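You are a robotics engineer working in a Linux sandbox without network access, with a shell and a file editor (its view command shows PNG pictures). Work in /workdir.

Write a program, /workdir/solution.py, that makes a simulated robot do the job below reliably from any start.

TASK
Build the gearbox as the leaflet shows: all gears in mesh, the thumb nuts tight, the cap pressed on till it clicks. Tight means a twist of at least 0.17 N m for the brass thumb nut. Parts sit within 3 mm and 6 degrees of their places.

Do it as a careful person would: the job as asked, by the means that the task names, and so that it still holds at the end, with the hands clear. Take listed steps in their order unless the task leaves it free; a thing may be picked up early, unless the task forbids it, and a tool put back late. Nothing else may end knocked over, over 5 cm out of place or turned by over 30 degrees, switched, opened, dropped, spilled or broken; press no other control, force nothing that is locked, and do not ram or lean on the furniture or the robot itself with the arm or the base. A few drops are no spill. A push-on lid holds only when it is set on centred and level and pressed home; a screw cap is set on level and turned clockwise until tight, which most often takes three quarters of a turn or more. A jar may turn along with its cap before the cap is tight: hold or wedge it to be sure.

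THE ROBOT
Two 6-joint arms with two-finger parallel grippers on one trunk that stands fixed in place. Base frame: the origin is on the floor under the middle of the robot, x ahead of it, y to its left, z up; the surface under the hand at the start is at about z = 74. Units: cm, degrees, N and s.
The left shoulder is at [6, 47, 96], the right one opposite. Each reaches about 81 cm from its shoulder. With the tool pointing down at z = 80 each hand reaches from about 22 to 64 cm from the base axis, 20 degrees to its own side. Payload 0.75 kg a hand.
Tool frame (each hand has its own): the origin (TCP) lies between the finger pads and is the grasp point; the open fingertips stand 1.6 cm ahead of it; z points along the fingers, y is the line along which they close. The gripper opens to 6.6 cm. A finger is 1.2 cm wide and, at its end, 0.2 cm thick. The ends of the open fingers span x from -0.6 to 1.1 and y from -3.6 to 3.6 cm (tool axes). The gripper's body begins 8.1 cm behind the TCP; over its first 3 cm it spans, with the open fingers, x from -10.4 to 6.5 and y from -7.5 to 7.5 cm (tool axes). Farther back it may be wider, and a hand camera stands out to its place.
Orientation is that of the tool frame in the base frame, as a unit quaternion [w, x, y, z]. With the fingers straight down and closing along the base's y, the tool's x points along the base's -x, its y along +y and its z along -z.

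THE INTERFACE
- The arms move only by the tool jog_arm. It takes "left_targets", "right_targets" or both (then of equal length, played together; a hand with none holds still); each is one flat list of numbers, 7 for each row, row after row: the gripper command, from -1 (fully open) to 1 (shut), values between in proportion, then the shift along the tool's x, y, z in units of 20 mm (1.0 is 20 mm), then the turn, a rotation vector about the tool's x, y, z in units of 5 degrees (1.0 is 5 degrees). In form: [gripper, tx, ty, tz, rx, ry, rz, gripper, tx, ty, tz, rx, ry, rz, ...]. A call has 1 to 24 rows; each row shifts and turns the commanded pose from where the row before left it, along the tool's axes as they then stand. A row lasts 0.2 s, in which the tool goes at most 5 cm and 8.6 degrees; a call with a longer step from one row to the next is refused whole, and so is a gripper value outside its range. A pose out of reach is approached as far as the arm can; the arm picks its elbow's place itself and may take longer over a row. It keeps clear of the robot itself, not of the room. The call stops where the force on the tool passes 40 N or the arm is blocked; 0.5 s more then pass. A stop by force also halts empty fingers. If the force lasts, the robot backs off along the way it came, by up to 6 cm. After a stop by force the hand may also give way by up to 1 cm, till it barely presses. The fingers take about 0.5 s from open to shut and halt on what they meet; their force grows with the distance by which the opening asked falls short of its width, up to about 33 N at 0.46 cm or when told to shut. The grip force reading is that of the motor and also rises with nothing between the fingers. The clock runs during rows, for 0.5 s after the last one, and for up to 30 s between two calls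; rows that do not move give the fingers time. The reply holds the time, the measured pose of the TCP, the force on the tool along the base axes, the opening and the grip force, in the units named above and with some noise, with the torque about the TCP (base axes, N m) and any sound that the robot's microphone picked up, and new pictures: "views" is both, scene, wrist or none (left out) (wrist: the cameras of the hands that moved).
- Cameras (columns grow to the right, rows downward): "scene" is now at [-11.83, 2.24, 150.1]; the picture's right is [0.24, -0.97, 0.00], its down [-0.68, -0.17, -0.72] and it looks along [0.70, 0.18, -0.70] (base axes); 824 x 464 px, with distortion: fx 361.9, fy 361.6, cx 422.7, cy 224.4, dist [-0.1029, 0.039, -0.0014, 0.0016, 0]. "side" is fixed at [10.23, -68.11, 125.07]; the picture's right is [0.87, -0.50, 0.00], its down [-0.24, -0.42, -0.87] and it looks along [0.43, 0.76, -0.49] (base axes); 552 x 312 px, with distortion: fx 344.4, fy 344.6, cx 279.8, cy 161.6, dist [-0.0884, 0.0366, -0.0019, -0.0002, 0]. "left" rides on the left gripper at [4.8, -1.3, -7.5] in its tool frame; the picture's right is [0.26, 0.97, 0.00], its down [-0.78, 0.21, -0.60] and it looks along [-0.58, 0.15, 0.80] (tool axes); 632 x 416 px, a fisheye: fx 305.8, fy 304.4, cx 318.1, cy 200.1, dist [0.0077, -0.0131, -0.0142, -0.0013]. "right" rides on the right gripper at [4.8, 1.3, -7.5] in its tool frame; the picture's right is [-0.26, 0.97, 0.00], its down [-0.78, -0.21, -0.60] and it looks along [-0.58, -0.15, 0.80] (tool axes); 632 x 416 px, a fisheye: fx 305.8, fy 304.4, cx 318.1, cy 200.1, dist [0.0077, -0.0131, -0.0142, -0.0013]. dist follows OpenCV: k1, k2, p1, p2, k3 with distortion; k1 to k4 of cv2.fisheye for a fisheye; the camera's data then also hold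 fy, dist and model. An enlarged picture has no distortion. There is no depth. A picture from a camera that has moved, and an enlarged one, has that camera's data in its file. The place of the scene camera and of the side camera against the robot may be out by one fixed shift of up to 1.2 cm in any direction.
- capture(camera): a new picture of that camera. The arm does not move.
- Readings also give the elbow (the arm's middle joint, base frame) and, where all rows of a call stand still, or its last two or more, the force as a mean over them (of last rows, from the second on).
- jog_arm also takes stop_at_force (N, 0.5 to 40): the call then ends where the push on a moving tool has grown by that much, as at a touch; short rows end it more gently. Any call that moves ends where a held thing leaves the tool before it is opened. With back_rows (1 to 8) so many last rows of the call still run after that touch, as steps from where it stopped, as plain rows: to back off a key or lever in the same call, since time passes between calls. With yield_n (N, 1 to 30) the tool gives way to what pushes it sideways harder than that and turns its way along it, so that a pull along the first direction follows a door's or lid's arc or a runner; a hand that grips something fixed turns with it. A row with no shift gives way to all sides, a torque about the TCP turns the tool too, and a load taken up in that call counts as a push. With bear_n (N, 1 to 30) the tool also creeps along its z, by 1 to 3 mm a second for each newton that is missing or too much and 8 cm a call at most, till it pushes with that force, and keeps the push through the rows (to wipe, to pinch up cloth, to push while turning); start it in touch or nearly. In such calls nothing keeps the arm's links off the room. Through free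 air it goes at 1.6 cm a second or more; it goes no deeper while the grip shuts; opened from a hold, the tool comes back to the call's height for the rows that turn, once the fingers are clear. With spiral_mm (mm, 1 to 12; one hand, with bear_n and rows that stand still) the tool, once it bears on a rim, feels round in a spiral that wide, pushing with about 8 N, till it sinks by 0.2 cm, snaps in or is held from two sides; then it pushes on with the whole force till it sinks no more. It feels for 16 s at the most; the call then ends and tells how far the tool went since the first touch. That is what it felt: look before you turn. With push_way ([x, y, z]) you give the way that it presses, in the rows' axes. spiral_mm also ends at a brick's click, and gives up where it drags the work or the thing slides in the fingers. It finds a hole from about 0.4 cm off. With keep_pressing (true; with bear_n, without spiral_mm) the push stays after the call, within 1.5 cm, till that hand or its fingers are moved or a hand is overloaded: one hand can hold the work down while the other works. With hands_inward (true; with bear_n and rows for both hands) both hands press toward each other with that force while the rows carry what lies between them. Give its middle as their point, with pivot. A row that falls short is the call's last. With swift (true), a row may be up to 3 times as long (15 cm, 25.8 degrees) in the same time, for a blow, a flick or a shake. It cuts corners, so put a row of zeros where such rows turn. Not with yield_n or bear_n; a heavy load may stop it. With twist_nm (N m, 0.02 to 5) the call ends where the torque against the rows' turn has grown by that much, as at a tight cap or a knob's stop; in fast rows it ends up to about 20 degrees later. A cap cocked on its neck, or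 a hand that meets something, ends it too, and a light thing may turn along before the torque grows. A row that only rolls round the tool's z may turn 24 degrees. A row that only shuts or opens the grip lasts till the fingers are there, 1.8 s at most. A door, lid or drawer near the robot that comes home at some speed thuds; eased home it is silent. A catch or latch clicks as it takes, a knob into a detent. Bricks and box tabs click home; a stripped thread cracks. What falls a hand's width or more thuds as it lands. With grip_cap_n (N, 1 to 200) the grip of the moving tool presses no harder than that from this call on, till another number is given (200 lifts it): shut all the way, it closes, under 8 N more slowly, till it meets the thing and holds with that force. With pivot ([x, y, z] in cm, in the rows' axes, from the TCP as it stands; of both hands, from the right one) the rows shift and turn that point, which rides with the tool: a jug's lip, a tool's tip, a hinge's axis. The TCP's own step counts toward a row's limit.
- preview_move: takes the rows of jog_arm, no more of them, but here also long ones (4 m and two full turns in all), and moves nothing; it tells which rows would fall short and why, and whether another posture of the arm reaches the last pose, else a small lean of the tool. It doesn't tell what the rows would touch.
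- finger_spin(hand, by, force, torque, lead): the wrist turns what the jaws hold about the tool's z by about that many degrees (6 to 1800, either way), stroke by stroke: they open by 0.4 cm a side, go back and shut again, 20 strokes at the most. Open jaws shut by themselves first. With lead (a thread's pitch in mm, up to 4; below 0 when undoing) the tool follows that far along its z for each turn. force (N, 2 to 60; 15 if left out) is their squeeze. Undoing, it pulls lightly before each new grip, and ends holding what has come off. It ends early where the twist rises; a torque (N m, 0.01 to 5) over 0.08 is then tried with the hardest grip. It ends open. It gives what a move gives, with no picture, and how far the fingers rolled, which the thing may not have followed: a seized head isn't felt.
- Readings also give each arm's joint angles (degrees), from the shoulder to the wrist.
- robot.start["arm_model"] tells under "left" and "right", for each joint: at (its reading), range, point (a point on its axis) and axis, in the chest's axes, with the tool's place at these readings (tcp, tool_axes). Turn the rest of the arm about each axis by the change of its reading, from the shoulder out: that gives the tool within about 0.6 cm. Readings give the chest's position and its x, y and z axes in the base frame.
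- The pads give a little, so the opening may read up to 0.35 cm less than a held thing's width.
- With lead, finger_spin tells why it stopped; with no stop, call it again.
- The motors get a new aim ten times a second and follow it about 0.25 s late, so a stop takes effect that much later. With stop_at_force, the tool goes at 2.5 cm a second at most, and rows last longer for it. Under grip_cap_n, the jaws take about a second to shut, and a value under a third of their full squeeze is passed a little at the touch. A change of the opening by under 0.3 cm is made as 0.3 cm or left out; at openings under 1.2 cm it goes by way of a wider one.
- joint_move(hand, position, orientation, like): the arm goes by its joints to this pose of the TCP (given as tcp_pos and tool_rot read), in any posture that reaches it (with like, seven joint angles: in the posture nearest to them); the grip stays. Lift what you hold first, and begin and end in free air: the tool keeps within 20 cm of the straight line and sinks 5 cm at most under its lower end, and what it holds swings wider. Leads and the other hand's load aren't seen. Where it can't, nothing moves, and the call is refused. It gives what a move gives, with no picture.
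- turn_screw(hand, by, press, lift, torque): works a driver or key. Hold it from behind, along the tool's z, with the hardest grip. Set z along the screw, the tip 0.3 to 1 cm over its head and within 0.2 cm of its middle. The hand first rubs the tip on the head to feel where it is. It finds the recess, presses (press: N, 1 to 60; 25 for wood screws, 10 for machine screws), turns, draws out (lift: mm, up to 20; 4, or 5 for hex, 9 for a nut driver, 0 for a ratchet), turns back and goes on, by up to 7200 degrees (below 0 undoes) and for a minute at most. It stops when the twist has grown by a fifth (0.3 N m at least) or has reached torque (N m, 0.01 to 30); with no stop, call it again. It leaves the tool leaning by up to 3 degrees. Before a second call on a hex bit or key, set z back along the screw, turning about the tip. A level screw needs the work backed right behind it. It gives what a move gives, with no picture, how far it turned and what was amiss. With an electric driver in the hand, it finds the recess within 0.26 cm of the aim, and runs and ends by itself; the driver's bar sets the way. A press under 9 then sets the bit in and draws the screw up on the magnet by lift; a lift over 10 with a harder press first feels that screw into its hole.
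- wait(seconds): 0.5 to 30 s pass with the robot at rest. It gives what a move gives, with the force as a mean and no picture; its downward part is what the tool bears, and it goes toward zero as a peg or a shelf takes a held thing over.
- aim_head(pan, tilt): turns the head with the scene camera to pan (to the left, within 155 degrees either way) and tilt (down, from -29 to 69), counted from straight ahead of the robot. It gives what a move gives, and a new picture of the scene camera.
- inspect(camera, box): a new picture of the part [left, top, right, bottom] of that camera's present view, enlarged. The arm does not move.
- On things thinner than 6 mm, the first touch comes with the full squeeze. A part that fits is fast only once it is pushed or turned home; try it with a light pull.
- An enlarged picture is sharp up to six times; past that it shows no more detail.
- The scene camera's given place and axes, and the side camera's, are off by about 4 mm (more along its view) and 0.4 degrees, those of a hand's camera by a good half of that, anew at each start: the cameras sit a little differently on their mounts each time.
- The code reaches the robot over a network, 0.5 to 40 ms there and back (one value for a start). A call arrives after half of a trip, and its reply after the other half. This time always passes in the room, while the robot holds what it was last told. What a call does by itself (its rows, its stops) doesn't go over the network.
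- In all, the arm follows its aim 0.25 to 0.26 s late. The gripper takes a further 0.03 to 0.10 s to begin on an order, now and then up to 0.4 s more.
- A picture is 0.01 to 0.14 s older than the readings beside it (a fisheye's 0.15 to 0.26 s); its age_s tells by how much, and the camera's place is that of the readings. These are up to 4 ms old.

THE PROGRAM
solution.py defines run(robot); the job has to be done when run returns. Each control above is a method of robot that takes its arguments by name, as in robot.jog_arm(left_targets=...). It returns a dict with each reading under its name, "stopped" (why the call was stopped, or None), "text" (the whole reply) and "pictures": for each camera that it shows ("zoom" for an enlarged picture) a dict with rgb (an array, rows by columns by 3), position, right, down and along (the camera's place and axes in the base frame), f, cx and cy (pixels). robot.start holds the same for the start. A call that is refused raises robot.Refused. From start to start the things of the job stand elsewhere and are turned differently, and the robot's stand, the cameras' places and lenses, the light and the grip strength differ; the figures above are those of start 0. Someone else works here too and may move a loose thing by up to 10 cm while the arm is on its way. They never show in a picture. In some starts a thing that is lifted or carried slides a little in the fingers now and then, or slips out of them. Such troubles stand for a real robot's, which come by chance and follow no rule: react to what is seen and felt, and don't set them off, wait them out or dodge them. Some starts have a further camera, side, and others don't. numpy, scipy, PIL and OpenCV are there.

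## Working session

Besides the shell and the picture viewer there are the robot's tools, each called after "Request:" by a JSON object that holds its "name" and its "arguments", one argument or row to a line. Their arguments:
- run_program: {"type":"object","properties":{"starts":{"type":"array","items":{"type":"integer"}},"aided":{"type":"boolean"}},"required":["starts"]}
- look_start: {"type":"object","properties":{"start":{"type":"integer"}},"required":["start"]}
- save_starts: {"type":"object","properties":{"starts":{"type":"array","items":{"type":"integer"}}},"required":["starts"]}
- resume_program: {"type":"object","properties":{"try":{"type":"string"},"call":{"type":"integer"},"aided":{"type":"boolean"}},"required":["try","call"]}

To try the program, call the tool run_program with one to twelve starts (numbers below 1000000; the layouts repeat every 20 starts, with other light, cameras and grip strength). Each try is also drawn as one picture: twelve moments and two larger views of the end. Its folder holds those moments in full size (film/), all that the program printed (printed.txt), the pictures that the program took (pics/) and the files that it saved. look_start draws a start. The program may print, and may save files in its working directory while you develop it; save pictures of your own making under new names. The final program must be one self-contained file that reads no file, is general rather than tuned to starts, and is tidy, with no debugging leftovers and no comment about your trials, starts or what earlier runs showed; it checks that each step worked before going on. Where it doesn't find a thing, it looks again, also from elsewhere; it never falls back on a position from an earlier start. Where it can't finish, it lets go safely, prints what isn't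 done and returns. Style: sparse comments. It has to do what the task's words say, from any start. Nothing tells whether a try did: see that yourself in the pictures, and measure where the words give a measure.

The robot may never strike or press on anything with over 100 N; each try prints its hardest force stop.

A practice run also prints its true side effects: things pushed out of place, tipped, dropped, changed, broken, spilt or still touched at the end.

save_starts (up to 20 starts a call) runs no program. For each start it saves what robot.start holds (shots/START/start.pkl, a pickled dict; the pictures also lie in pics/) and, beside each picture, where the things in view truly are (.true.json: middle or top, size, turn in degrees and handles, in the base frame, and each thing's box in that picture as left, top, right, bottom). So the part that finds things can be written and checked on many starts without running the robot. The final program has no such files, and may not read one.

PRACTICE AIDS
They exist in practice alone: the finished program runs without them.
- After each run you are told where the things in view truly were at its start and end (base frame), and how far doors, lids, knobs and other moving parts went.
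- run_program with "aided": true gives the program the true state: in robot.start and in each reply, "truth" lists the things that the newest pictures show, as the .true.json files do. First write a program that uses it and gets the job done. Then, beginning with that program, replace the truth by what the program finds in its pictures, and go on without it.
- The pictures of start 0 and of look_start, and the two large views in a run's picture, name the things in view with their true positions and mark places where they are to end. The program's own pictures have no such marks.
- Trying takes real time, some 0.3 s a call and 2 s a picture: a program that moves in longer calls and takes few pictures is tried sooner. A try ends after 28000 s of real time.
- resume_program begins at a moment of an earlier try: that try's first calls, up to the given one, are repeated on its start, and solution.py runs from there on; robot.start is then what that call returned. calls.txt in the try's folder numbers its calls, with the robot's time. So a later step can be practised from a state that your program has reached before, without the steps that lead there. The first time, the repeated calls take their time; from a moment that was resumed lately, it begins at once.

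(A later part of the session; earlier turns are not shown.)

```bash
cd /workdir && cat src/g_bench.py
```

```text
COUNTS = dict(ring=1, cover=1, sun=1, crank=1, planet=3, bearing=4, cap=1, nut=3)
WIDTHS = dict(bearing=2.2, ring=1.43, planet=2.2, sun=1.9, cover=1.58, nut=2.35, crank=2.6, cap=2.0)
PINCH = np.array([0.3, 0, TIP])
TABLE, PEDESTAL = 74.0, 1.2
HEAD_AIMS = ((0, 55), (14, 50), (-14, 50))
LEANS = (0, 7, 14, 20, 25, 30)
PLATFORM = np.array([(x, y, z + 4 * (abs(y) > 38)) for y in np.arange(-60, 60, 1.5)
                     for x, z in ((17.6, 79), (17.6, 81), (17.6, 83.4), (15.6, 83.4), (13, 83.4), (10, 83.4))])
Plan = namedtuple('Plan', 'cost arm hand width target')


def grips(kind):
    """Where the fingertips may take a part, as poses in its frame; they close along y."""
    if kind == 'ring':
        return [pose(5.885 * heading(a) + 0.45 * Z, yaw=a + side) for a in range(5, 360, 10) for side in (90, -90)]
    if kind == 'cover':
        return [pose(2.5 * heading(a) + 1.3 * Z, yaw=a + side) for a in (0, 120, 240) for side in (0, 180)]
    if kind == 'crank':
        return [pose(0.15 * Z, yaw=side + a) for side in (0, 180) for a in (0, 15, -15)]
    height = dict(bearing=0.05, planet=1.35, sun=3.4, nut=0.25, cap=0.25)[kind]
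    return [pose(height * Z, yaw=a) for a in range(0, 360, 15)]


def holds(kind):
    """The grips of a part, each with its width and a surcharge; the crank's knob serves where its hub is hemmed in."""
    knob = [(T, 1.48, 4) for T in turns(pose((5, 0, 1.9)), 0) if kind == 'crank']
    return [(grip, WIDTHS[kind], 0) for grip in grips(kind)] + knob


def depth(shape, grip):
    """How far the fingertips come down beside a part on their last, slanting stretch."""
    near = np.linalg.norm(shape.points[:, :2] - grip[:2, 3], axis=1) < 1.5
    return min(shape.points[near, 2].max() - grip[2, 3], 1.8)


def hand_on(grip, lean):
    return grip @ pose(0.4 * abs(np.sin(np.radians(lean))) * Z, tool_down(0, lean)) @ pose(-PINCH)


def tool_yaw(T):
    return bearing_of(T[:3, 1]) - 90


def turns(T, period):
    return [T @ pose(yaw=a) for a in range(0, 360, period or 15)]


def effort(distance):
    """Roughly how awkward it is to work that far from a shoulder."""
    return (np.maximum(distance - 52, 0) / 8) ** 2 + np.maximum(distance - 63, 0) ** 2 / 2


def cheapest(option):
    return option[0]


def outside(outline, points):
    """How far points lie outside the convex hull of an outline, seen from above."""
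    sides = ConvexHull(outline[:, :2]).equations
    return (points[:, :2] @ sides[:, :2].T + sides[:, 2]).max(1)


class Part:
    """A part and its pose: on the table while loose, on the base once fitted."""

    def __init__(self, kind, T):
        self.kind, self.T, self.origin, self.shape = kind, T, T, SHAPES[kind]

    @property
    def place(self):
        return self.T[:3, 3]

    @property
    def points(self):
        return apply(self.T, self.shape.points[::3])


class Bench:
    """What lies where, and how the arms get about, look, take and let go."""

    def __init__(self, robot):
        self.robot = robot
        self.arms = [Arm(robot, 'left'), Arm(robot, 'right')]
        self.arms[0].partner, self.arms[1].partner = self.arms[::-1]
        self.loose, self.fitted, self.shunned = [], [], []
        self.clutter = self.strip = np.zeros((0, 3))
        self.rig = self.busy = self.top = self.load = self.pending = self.seat = self.head_error = self.errand = None

    @property
    def table(self):
        return self.rig.base[2, 3]

    @property
    def assembly(self):
        return alone('base') + [(part.shape, part.T) for part in self.fitted]

    @property
    def landmarks(self):
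        """The assembly, with only those edges that keep their places on the base."""
        return alone('base') + [(LANDMARKS[part.kind], part.T) for part in self.fitted]

    def of_kind(self, kind):
        return [part for part in self.fitted if part.kind == kind]

    def assembly_points(self):
        return np.vstack([apply(self.rig.base @ T, shape.points[::2]) for shape, T in self.assembly])

    def surroundings(self, skip=None):
        return np.vstack([PLATFORM, self.clutter] + [part.points for part in self.loose if part is not skip])

    def obstacles(self, skip=None):
        pending = [apply(self.rig.base, self.pending.points)] if self.pending and not skip else []
        return np.vstack([self.assembly_points(), self.surroundings(skip)] + pending)

    def rest_pose(self, arm):
        return pose((20, np.sign(arm.chain.shoulder[1]) * 40, 105), tool_down(0))

    def use(self, arm):
        """Clears the other arm out of the way."""
        if self.busy not in (None, arm):
            self.travel(self.busy, self.rest_pose(self.busy))
        self.busy = arm

    def start(self):
        """Finds the base, learns the errors of both arms on it and surveys the table."""
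        for arm in self.arms:
            arm.jump(self.rest_pose(arm))
        self.busy = None
        for aim in HEAD_AIMS:
            view = panorama(self.robot, *aim)
            found = Chart(view, TABLE).find('base', 1)
            if found:
                break
        else:
            raise Setback('the base is not to be seen')
        self.rig = Rig(self.arms, found[0])
        for arm in self.arms:
            self.calibrate(arm)
        self.use(None)
        view = panorama(self.robot, *aim)
        self.head_error = self.rig.base @ inv(self.find_base(view).T)
        self.survey(view)

    def calibrate(self, arm):
        self.use(arm)
        arm.grip, middle, seen = -0.3, self.rig.base[:3, 3] + Z, 0
        azimuth = arm.azimuth(middle)
        for turn, lean in [(0, 25), (35, 24), (-35, 24), (0, 6)] * 2:
            poses = [pose(middle - back * heading(azimuth + 0.6 * turn) + 14 * Z, tool_down(azimuth + turn, lean))
                     for back in range(7, 30)]
            arm.move(min(poses, key=lambda T: arm.stretch(T) > 56))
            seen += self.rig.see_base(arm, arm.look(middle, 11), self.assembly) is not None
            if seen == 4:
                break
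        else:
            raise Setback('the hand camera does not find the base')
        arm.open(2.4)
        support = self.rig.see_fingers(arm, arm.look(apply(arm.tool, (0.3, 0, 0.5)), 3.2))
        log('calibrated', arm.side, seen, round(support, 2), arm.error, self.rig.state[30:])  #dbg

    def find_base(self, view):
        """Fits the base, with what is on it, to a picture of the head camera."""
        base, sigma = self.rig.base, [1, 1, 1 if self.head_error is None else 0.1, 0.3, 0.3, 5]

        def around(T, turn, reach):
            guesses = [T @ pose(yaw=a) for a in range(-turn, turn + 1, 3)]
            return view.crop(T[:3, 3], 12 + reach).locate(self.assembly, guesses, reach, sigma, level=True, keep=6)

        near, far = around(base, 3, 2.5), around(base, 60, 12)
        if max(near.support, far.support) < 0.45:
            far = best_of(around(pose((x, y, 0)) @ base, 90, 8) for x in (-13, 0, 13) for y in (-26, -13, 0, 13, 26))
        if far.support > near.support + 0.05:
            far = best_of([far, around(far.T, 180, 2.5)])
        log(' find_base', near.support, far.support, difference(near.T, base), difference(far.T, base))  #dbg
        return far if far.support > near.support + 0.05 else near

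    def survey(self, view=None, aim=HEAD_AIMS[0]):
        """Finds the base and all that lies loose on the table."""
        if view is None:
            self.use(None)
            view = panorama(self.robot, *aim)
        view.T = self.head_error @ view.T
        fit = self.find_base(view)
        moved = difference(fit.T, self.rig.base)
        if fit.support > 0.3 and (norm(moved[:2]) > 0.7 or abs(moved[5]) > 2):
            self.rig.state[30:] += moved[[0, 1, 2, 5]] * (1, 1, 0, 1)
            self.rig.loosen(0.5, 2)
        chart, self.loose = Chart(view, self.table), []
        taken = [(self.rig.base[:3, 3], 7.5)]
        for kind, count in COUNTS.items():
            count -= len(self.of_kind(kind))
            for T in chart.find(kind, count, PEDESTAL * (kind == 'bearing'), taken) if count else []:
                self.loose.append(Part(kind, T))
                taken.append((T[:3, 3], min(SHAPES[kind].radius, 2) + 0.5))
        known = [self.assembly_points()] + [part.points for part in self.loose]
        stand = [np.r_[p, self.table] for part in self.loose if part.kind == 'bearing' for p in circle(2.3, part.place, 8)]
        if len(stand) > len(self.strip):
            self.strip = np.array(stand)
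        if self.top is None:
            self.top = chart.raster([np.vstack(known)], 0)
        area = chart.raster([np.vstack([chart.cells[self.top] + (0, y) for y in (0, 22)])], 1)
        self.clutter = chart.clutter(known + [self.strip], area)
        self.chart = chart
        log('survey', [(p.kind, p.place[:2].round(1).tolist()) for p in self.loose])  #dbg

    def clearance(self, T, solids, points):
        near = points[np.abs(points[:, :2] - T[:2, 3]).max(1) < 20]
        P = apply(inv(T), near[near[:, 2] > min(apply(T, s.corners)[:, 2].min() for s in solids) - 0.05])
        return min(solid.distance(P).min() for solid in solids) if len(P) else 9.0

    def strain(self, arm, T, gap, points):
        """How awkward a pose of the tool is: far out, twisted, close to things or like one that has just failed."""
        stretch = arm.stretch(T)
        if stretch > 59 or abs(wrap(tool_yaw(T) - arm.azimuth(T[:3, 3]))) > 140:
            return np.inf
        swivel, bend, roll = arm.chain.wrist(T)
        if swivel > 75 or bend < 13 or roll > 150:
            return np.inf
        room = self.clearance(T, hand_solids(round(gap, 1)), points)
        posture = max(stretch - 53, 0) ** 2 / 8 + (max(25 - bend, 0) / 8) ** 2 + (swivel / 90) ** 2 + 0.3 * (roll / 90) ** 2
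        failed = sum(max(1.6 - norm(rotvec(inv(T) @ S)) / 25, 0) for other, S in self.shunned
                     if other is arm and norm(S[:3, 3] - T[:3, 3]) < 6.5)
        return posture + failed + 0.3 * max(1.5 - room, 0) + 8 * max(0.45 - room, 0) + 25 * max(0.12 - room, 0)

    def plan(self, part, targets):
        """The least awkward way to take a part and to bring it to one of the target poses."""
        points, known = self.obstacles(part), {}

        def strain(arm, T, gap):
            key = (arm.side, gap, np.rint(T * 50 + 0.123).astype(int).tobytes())
            if key not in known:
                known[key] = self.strain(arm, T, gap, points)
            return known[key]

        best = Plan(np.inf, None, None, None, None)
        for arm, lean, (grip, width, surcharge) in product(self.arms, LEANS, holds(part.kind)):
            hand = hand_on(grip, lean)
            first = surcharge + 0.6 * (lean / 20) ** 2 + strain(arm, part.T @ hand, width + 1.3)
            first += 4 * max(depth(part.shape, grip) * abs(arm.slope(part.place) @ (part.T @ hand)[:3, 1]) - 0.65, 0)
            for target in targets if first < best.cost else []:
                cost = first + strain(arm, target @ hand, width + 0.7)
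                if cost < best.cost:
                    best = Plan(cost, arm, hand, width, target)
        return best

    def travel(self, arm, goal):
        """Up, across and down to `goal`, no higher than needed."""
        start, points, self.errand = arm.tool, self.obstacles(self.load), (arm, goal)
        solids = hand_solids(round(max(arm.gap, 3.3 * (1 - arm.grip)), 1))
        if self.load:
            edges = self.load.shape.points
            solids = solids + [Solid(apply(arm.held, np.vstack([edges, edges * (1, 1, 0)])[::3]))]
        a, b = (wrap(tool_yaw(T) - arm.azimuth(T[:3, 3])) for T in (start, goal))
        swing = b - a + wrap(arm.azimuth(goal[:3, 3]) - arm.azimuth(start[:3, 3]))
        untwisted = pose(goal[:3, 3], rot(-swing * Z) @ goal[:3, :3])
        way = []
        for share in np.linspace(0, 1, 4 * int(max(norm(goal[:3, 3] - start[:3, 3]) / 3.4, abs(swing) / 7.2)) + 5):
            T = between(start, untwisted, share)
            way.append(pose(T[:3, 3], rot(share * swing * Z) @ T[:3, :3]))
        for level in min(start[2, 3], goal[2, 3]) + np.arange(0, 30, 1.0):
            raised = [pose(max(level - T[2, 3], 0) * Z) @ T for T in way]
            if all(self.clearance(pose(-1.4 * Z) @ T, solids, points) > 0.9 for T in raised[::-1]):
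                break
        log(' travel', arm.side, goal[:3, 3], 'level', round(level, 1))  #dbg
        arm.move(raised[0], *raised[::4], goal)

    def see_base(self, arm, others=()):
        self.rig.loosen(0.3, 1.5)
        view = arm.look(self.rig.base[:3, 3] + 2.5 * Z, 7.5)
        before = self.rig.base  #dbg
        support = self.rig.see_base(arm, view, self.landmarks, others)
        log(' base', support, difference(self.rig.base, before)[[0, 1, 5]])  #dbg
        snap('base', view, self.landmarks, self.rig.base, others)  #dbg
        if support is None:
            raise Setback('the base is not where it was')
        return view

    def spot(self, arm, part):
        """Measures a loose part with the hand camera."""
        shape, period = part.shape, PERIODS[part.kind]
        view = arm.look(apply(part.T, shape.middle + Z * shape.height / 2), max(shape.radius, shape.height / 2) + 1.6)
        guesses = [part.T @ pose(yaw=a) for a in (np.arange(-12, 13, 2) if period else [0])]
        if part.kind == 'bearing':
            head = self.chart.view
            guesses = [pose(head.on_level(head.project(part.place), self.table + foot)) for foot in (0, PEDESTAL)]
        fit = view.locate(alone(part.kind), guesses, 1.5, [0.5, 0.5, 0.15, 0.3, 0.3, 4 if period else 0.01], level=True, keep=4)
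        log(' spot', part.kind, round(fit.support, 2), difference(fit.T, part.T))  #dbg
        snap('spot', view, alone(part.kind), fit.T)  #dbg
        if fit.support < 0.4:
            raise Setback(f'the {part.kind} is not where it was')
        part.T = pose(fit.T[:3, 3], yaw=yaw_of(fit.T))

    def take(self, arm, goal, width, height=1.1):
        """Brings the tool down to `goal` and closes the fingers on something that wide."""
        for _ in range(2):
            arm.line_up(goal, PINCH, 0.09, height)
            if -0.3 < arm.dip(goal, PINCH, 0.2, -0.05) < 0.4:
                break
        if arm.over(goal, PINCH) > 0.4:
            raise Setback('the fingers do not get down')
        arm.shut()
        log(' gap', arm.gap, (apply(arm.tool, PINCH) - apply(goal, PINCH)) * 10)  #dbg
        if not -0.5 < arm.gap - width < 0.35:
            raise Setback('the fingers missed')

    def pick(self, part, plan):
        arm, width = plan.arm, plan.width
        log('PICK', part.kind, part.place, 'cost', plan.cost, arm.side, 'lean', tilt_of(-plan.hand), 'stretch', arm.stretch(part.T @ plan.hand), arm.stretch(plan.target @ plan.hand))  #dbg
        self.use(arm)
        roomy = self.clearance(part.T @ plan.hand, hand_solids(round(width + 2.2, 1)), self.obstacles(part)) > 0.6
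        arm.grip = 1 - (width + (2.2 if roomy else 1.3)) / 3.3
        self.travel(arm, pose(4.5 * Z) @ part.T @ plan.hand)
        self.spot(arm, part)
        self.take(arm, part.T @ plan.hand, width, np.clip(part.shape.layers[0].z1 + 0.5, 1.2, 1.9))
        self.grasped(plan, part)
        arm.move(pose(2.5 * Z) @ arm.tool, pace=1.5)

    def grasped(self, plan, part):
        plan.arm.held = inv(plan.arm.tool) @ part.T
        plan.arm.held[1, 3] = inv(plan.hand)[1, 3]
        self.load = part

    def in_hand(self, arm):
        """Measures how the load sits in the fingers."""
        kind, shape = self.load.kind, self.load.shape
        view = arm.look(apply(arm.tool @ arm.held, shape.middle + Z * shape.height / 2), max(shape.radius, shape.height / 2) + 0.8)
        swings = [(0, a, 0) for a in (-8, -4, 0, 4, 8)] + [(a, 0, 0) for a in (-6, -3, 3, 6)]
        guesses = [arm.tool @ pose(PINCH, rot(swing)) @ pose(-PINCH) @ arm.held for swing in swings]
        guesses += [arm.tool @ arm.held @ pose(yaw=a) for a in (-12, -8, -4, 4, 8, 12) if PERIODS[kind]]
        sigma = [0.2, 0.2, 0.15, 3, 3, 4 if PERIODS[kind] else 0.01]
        fit = view.locate(alone(kind), guesses, 0.6, sigma, keep=5)
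        if fit.support < 0.47:
            swings = self.rig.random.normal(size=(300, 3)) * (4, 14, 6)
            guesses = [arm.tool @ pose(PINCH, rot(swing)) @ pose(-PINCH) @ arm.held for swing in swings]
            other = view.locate(alone(kind), guesses, 1.2, np.multiply(sigma, 2), keep=15)
            fit = other if other.support > fit.support + 0.04 else fit
        log(' hand', kind, round(fit.support, 2), arm.gap, difference(inv(arm.tool) @ fit.T, arm.held))  #dbg
        snap('hand', view, alone(kind), fit.T)  #dbg
        if fit.support < 0.35:
            raise Setback(f'the {kind} has slipped')
        turn = yaw_of(inv(arm.tool @ arm.held) @ fit.T)
        arm.held = inv(arm.tool) @ fit.T @ pose(yaw=wrap(turn, PERIODS[kind] or 1) - turn)

    def release(self, arm):
        self.load = None
        arm.relax()
        arm.open(arm.gap + 1.0)
        arm.rise(4.5)

    def put_down(self, arm, T):
        part = self.load
        self.travel(arm, pose(2 * Z) @ T @ inv(arm.held))
        with suppress(Setback):
            self.in_hand(arm)
        if tilt_of(arm.tool @ arm.held) > 6:
            arm.move(pose(2 * Z) @ T @ inv(arm.held), pace=1.5)
        arm.lower(pose(-0.1 * Z) @ T @ inv(arm.held), arm.held[:3, 3], 6, 0.6, np.inf)
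        rest = arm.tool @ arm.held
        part.T = pose(np.r_[rest[:2, 3], self.table], yaw=yaw_of(rest))
        self.release(arm)

    def free_spots(self, part, goal, keep_off=()):
        """Bare places from which a part is easily brought to `goal`, the best first, as a cost and the poses that fit."""
        chart, shape, cells = self.chart, part.shape, self.chart.cells.reshape(-1, 2)
        room = cKDTree(np.vstack([self.obstacles(part), self.strip])[:, :2]).query(cells, distance_upper_bound=5)[0]
        room = np.min([room] + [outside(outline, cells) for outline in keep_off], 0).reshape(chart.SIZE)
        usable = cv2.erode(np.uint8(chart.bare), np.ones((5, 5), np.uint8)) & cv2.dilate(np.uint8(self.top), np.ones((25, 25), np.uint8))
        room = np.where(usable, room, 0)
        spots = chart.cells[::4, ::4][room[::4, ::4] > 1.2]
        ways = [pose(yaw=yaw_of(part.T) + a) @ pose(-shape.middle) for a in range(0, 360, 15)]
        outline = shape.points[ConvexHull(shape.points[:, :2]).vertices] - shape.middle
        area = np.vstack([outline * k for k in (0.35, 0.7, 1)]) + shape.middle
        rooms = np.array([chart.at(room, spots[:, None] + apply(T, area)[:, :2]).min(1) for T in ways])
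        there = np.min([effort(np.maximum(arm.distance(spots), arm.distance(part.place))) for arm in self.arms], 0)
        onward = np.min([effort(np.maximum(arm.distance(spots), arm.distance(goal))) for arm in self.arms], 0)
        cost = there + onward + np.maximum(4.5 - rooms.max(0), 0) ** 2 / 5 + np.maximum(28 - spots[:, 0], 0) / 4
        cost += np.linalg.norm(spots - part.place[:2], axis=1) / 40
        best, chosen = [], []
        for k in np.argsort(cost):
            if rooms[:, k].max() > 1.0 and len(best) < 5 and all(norm(spots[k] - other) > 3 for other in chosen):
                least = max(1.0, min(rooms[:, k].max() - 1, 2.5))
                best.append((cost[k], [pose(np.r_[spots[k], self.table]) @ T for T, r in zip(ways, rooms[:, k]) if r > least]))
                chosen.append(spots[k])
        return best

    def relay(self, part, goal, keep_off=()):
        """Sets a part down where it is out of the way and in easy reach."""
        options = [(cost, self.plan(part, targets)) for cost, targets in self.free_spots(part, goal, keep_off)]
        cost, plan = min([(cost + plan.cost, plan) for cost, plan in options], key=cheapest, default=(np.inf, None))
        if cost > 30:
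            return False
        log('RELAY', part.kind, plan.target[:2, 3], cost)  #dbg
        self.pick(part, plan)
        self.put_down(plan.arm, plan.target)
        return True

    def park(self, arm):
        """Sets the load down on the nearest bare place."""
        part, points = self.load, self.obstacles(self.load)
        origin, part.T = pose(np.r_[part.origin[:2, 3], self.table], yaw=yaw_of(part.origin)), arm.tool @ arm.held
        spots = self.free_spots(part, self.rig.base[:3, 3]) + [(20 * (part.kind == 'bearing') + 2, turns(origin, PERIODS[part.kind]))]
        cost, T = min([(cost + self.strain(arm, T @ inv(arm.held), arm.gap + 1, points), T)
                       for cost, targets in spots for T in targets], key=cheapest)
        if cost == np.inf:
            raise Setback(f'there is no place for the {part.kind}')
        self.put_down(arm, T)
        self.pending = None

    def back_off(self, arm, carrying):
        with suppress(Setback):
            arm.relax()
        if arm is self.busy and not carrying and arm.grip > 0.9:
            with suppress(Setback):
                arm.open(arm.gap + 0.8)
        away = (arm is not self.busy) * 4 * heading(bearing_of(arm.tool[:3, 3] - self.rig.base[:3, 3]))
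        for pace in (1.5, 4.5, 4.5) if arm.tool[2, 3] < self.table + 14 else ():
            with suppress(Setback):
                arm.move(pose(max(pace - 0.2, 0) * Z) @ arm.tool, pose(6 * Z + away) @ arm.tool, pace=pace)
                break

    def withdraw(self):
        """Empties both hands and takes them away from the work, wherever they are."""
        for arm in sorted(self.arms, key=lambda arm: arm is self.busy):
            carrying = arm is self.busy and self.load is not None and arm.gap > WIDTHS[self.load.kind] / 2
            if arm is self.busy and not carrying:
                self.load = None
            if self.rig and (carrying or norm(arm.tool[:3, 3] - self.rest_pose(arm)[:3, 3]) > 4):
                self.back_off(arm, carrying)
                if carrying:
                    self.park(arm)
                with suppress(Setback):
                    self.travel(arm, self.rest_pose(arm))
            arm.jump(self.rest_pose(arm))
        self.busy = None
```

```bash
cd /workdir && cat src/a_geom.py src/b_parts.py
```

```text
"""Builds the planetary gearbox: bearings, ring, planets, sun, cover, thumb nuts, crank, cap.

Units are cm, degrees and N. A pose is a 4 x 4 matrix; a part's origin is the middle of its foot.
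"""
from collections import namedtuple
from contextlib import suppress
from functools import lru_cache
from itertools import product

import cv2
import numpy as np
from scipy.spatial import ConvexHull, cKDTree
from scipy.spatial.transform import Rotation

X, Y, Z = np.eye(3)
TIP = 1.6
Fit = namedtuple('Fit', 'T support information')


def rot(v):
    return cv2.Rodrigues(np.radians(np.asarray(v, float)))[0]


def rotvec(R):
    return np.degrees(Rotation.from_matrix(R[:3, :3]).as_rotvec())


def pose(p=(0, 0, 0), R=None, yaw=0.0):
    T = np.eye(4)
    T[:3, :3] = rot(Z * yaw) if R is None else R
    T[:3, 3] = p
    return T


def inv(T):
    return pose(-T[:3, :3].T @ T[:3, 3], T[:3, :3].T)


def apply(T, P):
    return np.asarray(P, float) @ T[:3, :3].T + T[:3, 3]


def nudge(d):
    return pose(d[:3], rot(d[3:]))


def offset(T):
    return np.r_[T[:3, 3], rotvec(T)]


def difference(A, B):
    """The shift and turn from B to A, along the base's axes."""
    return np.r_[A[:3, 3] - B[:3, 3], rotvec(A[:3, :3] @ B[:3, :3].T)]


def yaw_of(T):
    return np.degrees(np.arctan2(T[1, 0] - T[0, 1], T[0, 0] + T[1, 1]))


def tilt_of(T):
    return np.degrees(np.arccos(np.clip(T[2, 2], -1, 1)))


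def wrap(a, period=360.0):
    return (a + period / 2) % period - period / 2


def heading(a):
    return np.array([np.cos(np.radians(a)), np.sin(np.radians(a)), 0.0])


def bearing_of(v):
    return np.degrees(np.arctan2(v[1], v[0]))


def norm(v):
    return float(np.linalg.norm(v))


def polar(r, a):
    a = np.radians(a)
    return np.stack([r * np.cos(a), r * np.sin(a)], -1)


def circle(r, centre=(0, 0), n=36):
    return polar(r, np.arange(n) * 360 / n) + centre[:2]


def box(x0, x1, y0, y1):
    return np.array([[x0, y0], [x1, y0], [x1, y1], [x0, y1]], float)


def repeated(points, n):
    return np.vstack([np.asarray(points, float) @ rot(Z * 360 * k / n)[:2, :2].T for k in range(n)])


def mirrored(half):
    """An outline's half at y <= 0, followed by its mirror image."""
    half = np.asarray(half, float)
    return np.vstack([half, half[::-1] * [1, -1]])


class Layer:
    """Outlines (the first is the outer one) drawn out from z0 to z1.

    `edges` names those that show in pictures: top, bottom, sides."""
    CELL = 0.025

    def __init__(self, z0, z1, edges, *outlines):
        self.z0, self.z1, self.edges, self.outlines = z0, z1, edges, outlines
        self.corner = outlines[0].min(0) - 4 * self.CELL
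        w, h = ((outlines[0].max(0) - self.corner) / self.CELL + 5).astype(int)
        grid = np.zeros((h, w), np.uint8)
        cv2.fillPoly(grid, [np.int32((o - self.corner) / self.CELL * 16) for o in outlines], 1, shift=4)
        self.grid = cv2.erode(grid, np.ones((3, 3), np.uint8)) > 0

    def hides(self, P, eye):
        d = eye - P
        dz = np.where(np.abs(d[:, 2]) < 1e-6, 1e-6, d[:, 2])
        a, b = (self.z0 + 0.015 - P[:, 2]) / dz, (self.z1 - 0.015 - P[:, 2]) / dz
        lo, hi = np.maximum(np.minimum(a, b), 0), np.minimum(np.maximum(a, b), 1)
        hidden = np.zeros(len(P), bool)
        k = np.nonzero(hi > lo)[0]
        t = lo[k, None] + (hi - lo)[k, None] * np.linspace(0, 1, 14)
        cell = np.rint((P[k, None, :2] + t[..., None] * d[k, None, :2] - self.corner) / self.CELL).astype(int)
        h, w = self.grid.shape
        hidden[k] = self.grid[cell[..., 1].clip(0, h - 1), cell[..., 0].clip(0, w - 1)].any(1)
        return hidden


class Shape:
    """A rigid thing made of layers, with points and tangents along the edges of all but the first `blank` ones."""

    def __init__(self, step, *layers, blank=0):
        self.step, self.layers, self.drawn = step, layers, layers[blank:]
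        self.height = max(layer.z1 for layer in layers)
        middle, self.radius = cv2.minEnclosingCircle(np.float32(np.vstack([layer.outlines[0] for layer in layers])))
        self.middle = np.r_[middle, 0]
        points, tangents = [np.zeros((0, 3))], [np.zeros((0, 3))]
        for layer in self.drawn:
            for outline in layer.outlines:
                d = np.roll(outline, -1, 0) - outline
                length = np.hypot(*d.T)
                n = np.maximum(1, np.rint(length / step)).astype(int)
                i = np.repeat(np.arange(len(outline)), n)
                share = (np.arange(len(i)) - np.repeat(np.cumsum(n) - n, n) + 0.5) / n[i]
                for letter, z in (('t', layer.z1), ('b', layer.z0)):
                    if letter in layer.edges:
                        points.append(np.c_[outline[i] + share[:, None] * d[i], np.full(len(i), z)])
                        tangents.append(np.c_[d[i] / length[i, None], np.zeros(len(i))])
        self.points, self.tangents = np.vstack(points), np.vstack(tangents)

    def edges(self, eye):
        points, tangents = [self.points], [self.tangents]
        for layer in self.drawn:
            if 's' in layer.edges:
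                outline = layer.outlines[0]
                d, e = np.roll(outline, -1, 0) - outline, eye[:2] - outline
                facing = d[:, 0] * e[:, 1] - d[:, 1] * e[:, 0] < 0
                n = max(2, int((layer.z1 - layer.z0) / self.step))
                z = layer.z0 + (layer.z1 - layer.z0) * (np.arange(n) + 0.5) / n
                for corner in outline[facing != np.roll(facing, 1)]:
                    points.append(np.c_[np.tile(corner, (n, 1)), z])
                    tangents.append(np.tile(Z, (n, 1)))
        return np.vstack(points), np.vstack(tangents)

    def hides(self, P, eye):
        hidden = np.zeros(len(P), bool)
        for layer in self.layers:
            hidden |= layer.hides(P, eye)
        return hidden


class Solid:
    """The convex hull of some corners."""

    def __init__(self, corners):
        self.corners, self.hull = np.asarray(corners, float), ConvexHull(corners)
        self.planes = self.hull.equations

    def distance(self, P):
        return (P @ self.planes[:, :3].T + self.planes[:, 3]).max(1)

    def edges(self, eye):
        facing = self.planes[:, :3] @ eye + self.planes[:, 3] > 0
        ends = np.array([self.corners[np.delete(self.hull.simplices[i], k)] for i in np.nonzero(facing)[0]
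                         for k in range(3) if not facing[self.hull.neighbors[i, k]]])
        d = ends[:, 1] - ends[:, 0]
        share = np.linspace(0.04, 0.96, 24)[:, None, None]
        return (ends[:, 0] + share * d).reshape(-1, 3), np.tile(d / np.linalg.norm(d, axis=1)[:, None], (24, 1))

    def hides(self, P, eye):
        return P[:, 2] < TIP - 3.5


def gear_layers():
    full = repeated(mirrored([(1.41, -0.24), (1.8, -0.235), (2.07, -0.065)]), 12)
    roof = repeated(mirrored([(1.41, -0.147), (1.8, -0.1), (2.07, -0.038)]), 12)
    return Layer(0.1, 1.0, 't', full), Layer(1.0, 1.2, 't', roof)


def base_shape():
    plate = repeated(polar(1.18, np.linspace(0, 90, 6)) + 6.105, 4)
    layers = [Layer(0.2, 1.2, 't', plate), Layer(1.2, 1.4, 'b', circle(7.155, n=120), circle(6.65, n=120)),
              Layer(1.4, 1.61, 't', circle(7.155, n=120), circle(6.78, n=120)),
              Layer(0, 3.41, 'ts', box(-10.03, -9.18, -1.96, 1.96)), Layer(0, 1.2, '', box(-9.18, -7, -1.96, 1.96))]
    for p in PINS:
        layers += [Layer(1.2, 1.33, 't', circle(0.535, p, 14)), Layer(1.33, 2.5, 's', circle(0.38, p, 24)),
                   Layer(2.5, 2.75, 't', circle(0.265, p, 12))]
    for p in STUDS:
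        layers += [Layer(1.2, 3.68, 'tbs', circle(0.645, p, 20)), Layer(3.68, 5.72, 's', circle(0.3, p, 24)),
                   Layer(5.72, 5.82, 't', circle(0.2, p, 12))]
    return Shape(0.25, *layers)


def bearing_shape():
    return Shape(0.12, Layer(0, 0.7, 'ts', circle(1.08), circle(0.445, n=18)),
                 Layer(0.69, 0.7, 't', circle(0.935), circle(0.62, n=24)))


def ring_shape():
    def teeth(root, tip):
        return repeated([(5.745, -root), (5.167, -tip), (5.167, tip), (5.745, root)], 36)
    return Shape(0.3, Layer(0, 0.95, '', circle(6.6, n=120), teeth(0.34, 0.1)),
                 Layer(0.95, 1.19, 't', circle(6.528, n=120), teeth(0.196, 0.063)))


def planet_shape():
    return Shape(0.16, *gear_layers(), Layer(1.2, 2.2, 'tbs', circle(1.104)),
                 Layer(2.2, 2.3, 't', circle(1.005), circle(0.448, n=18)))


def sun_shape():
    return Shape(0.16, *gear_layers(), Layer(1.2, 5.4, 'tbs', circle(0.95)), Layer(5.4, 6.25, 'tbs', circle(0.75, n=6)),
                 Layer(6.25, 6.4, 't', circle(0.618, n=6)), Layer(6.4, 7.1, 'ts', circle(0.403, n=16)),
                 Layer(7.1, 7.2, 't', circle(0.302, n=16)))


def cover_shape():
    arm = np.vstack([polar(1.81, np.linspace(-55, -25.9, 4)), polar(1.112, np.linspace(-134.7, -45.3, 7)) + (4.2, 0),
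                     [(6.6, -0.79)]])
    outline = repeated(mirrored(arm), 3)
    holes = [circle(0.341, p, 12) for p in polar(4.2, np.array([0, 120, 240]))]
    legs = [Layer(0, 1.31, 'bs', leg) for leg in repeated(box(5.82, 6.6, -0.79, 0.79), 3).reshape(3, 4, 2)]
    return Shape(0.25, Layer(1.31, 1.5, 'b', outline), Layer(1.5, 2.2, 't', outline, circle(1.03, n=24), *holes), *legs)


def nut_shape():
    return Shape(0.12, Layer(0.35, 1.45, 'bs', circle(1.15)), Layer(1.45, 1.6, 't', circle(1.045), circle(0.341, n=14)))


def crank_shape():
    arm = mirrored([(1.07, -0.74), (5.45, -0.74), (5.8, -0.364)])
    return Shape(0.2, Layer(0, 0.2, 'b', circle(1.303)), Layer(0.2, 0.95, 'ts', circle(1.303), circle(0.768, n=6)),
                 Layer(0, 0.89, 't', arm), Layer(1.6, 2.9, 's', circle(0.74, (5, 0), 24)),
                 Layer(2.9, 3.29, 't', circle(0.507, (5, 0), 18)))


def cap_shape():
    return Shape(0.12, Layer(0, 1.21, 'tbs', circle(1.003)), Layer(1.21, 1.4, '', circle(0.3, n=8)))


def fingers(gap, length=4.5):
    """The two tapering fingers, from their tips back, in the tool's axes."""
    return [Solid([(x, side * (gap / 2 + y), TIP - h) for h in (0, length) for x in (-0.18 - 0.365 * h, 0.83 + 0.183 * h)
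                   for y in (0.1 * h, 0.14 + 0.48 * h)]) for side in (1, -1)]


def block(xs, ys, zs):
    return Solid([(x, y, z) for x in xs for y in ys for z in zs])


def knuckles(gap):
    """The fingers' thick roots."""
    return [Solid([(x, side * (gap / 2 + y), TIP - h) for h, xs, ys in (
        (4.5, (-1.85, 1.7), (0.45, 2.3)), (5.6, (-2.3, 2.0), (0.55, 2.6)), (6.6, (-2.7, 3.0), (0.65, 2.6)),
        (9.2, (-2.9, 3.0), (0.7, 2.6))) for x in xs for y in ys]) for side in (1, -1)]


PINS = np.vstack([(0, 0), polar(3.6, np.array([90, 210, 330]))])
STUDS = polar(4.2, np.array([30, 150, 270]))
SHAPES = dict(base=base_shape(), bearing=bearing_shape(), ring=ring_shape(), planet=planet_shape(), sun=sun_shape(),
              cover=cover_shape(), nut=nut_shape(), crank=crank_shape(), cap=cap_shape())
SHAFT = Shape(0.06, *SHAPES['sun'].layers[3:])
LANDMARKS = dict(SHAPES, **{kind: Shape(SHAPES[kind].step, *SHAPES[kind].layers, blank=blank)
                            for kind, blank in dict(ring=2, planet=3, sun=7, nut=1, crank=5, cap=2).items()})
PERIODS = dict(base=360, bearing=0, ring=10, planet=30, sun=60, cover=120, nut=0, crank=360, cap=0)
PALM = [block((-2.8, 3.3), (-7.5, 7.5), (-7.6, -11)), block((3.3, 6.5), (-2.3, 2.3), (-7.2, -10)),
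        block((-11.5, 0), (-3, 3), (-9.8, -16)), block((-5, 5), (-5, 5), (-11, -24))]


def alone(kind):
    return [(SHAPES[kind], np.eye(4))]


@lru_cache(None)
def hand_solids(gap):
    return fingers(gap) + knuckles(gap) + PALM
```

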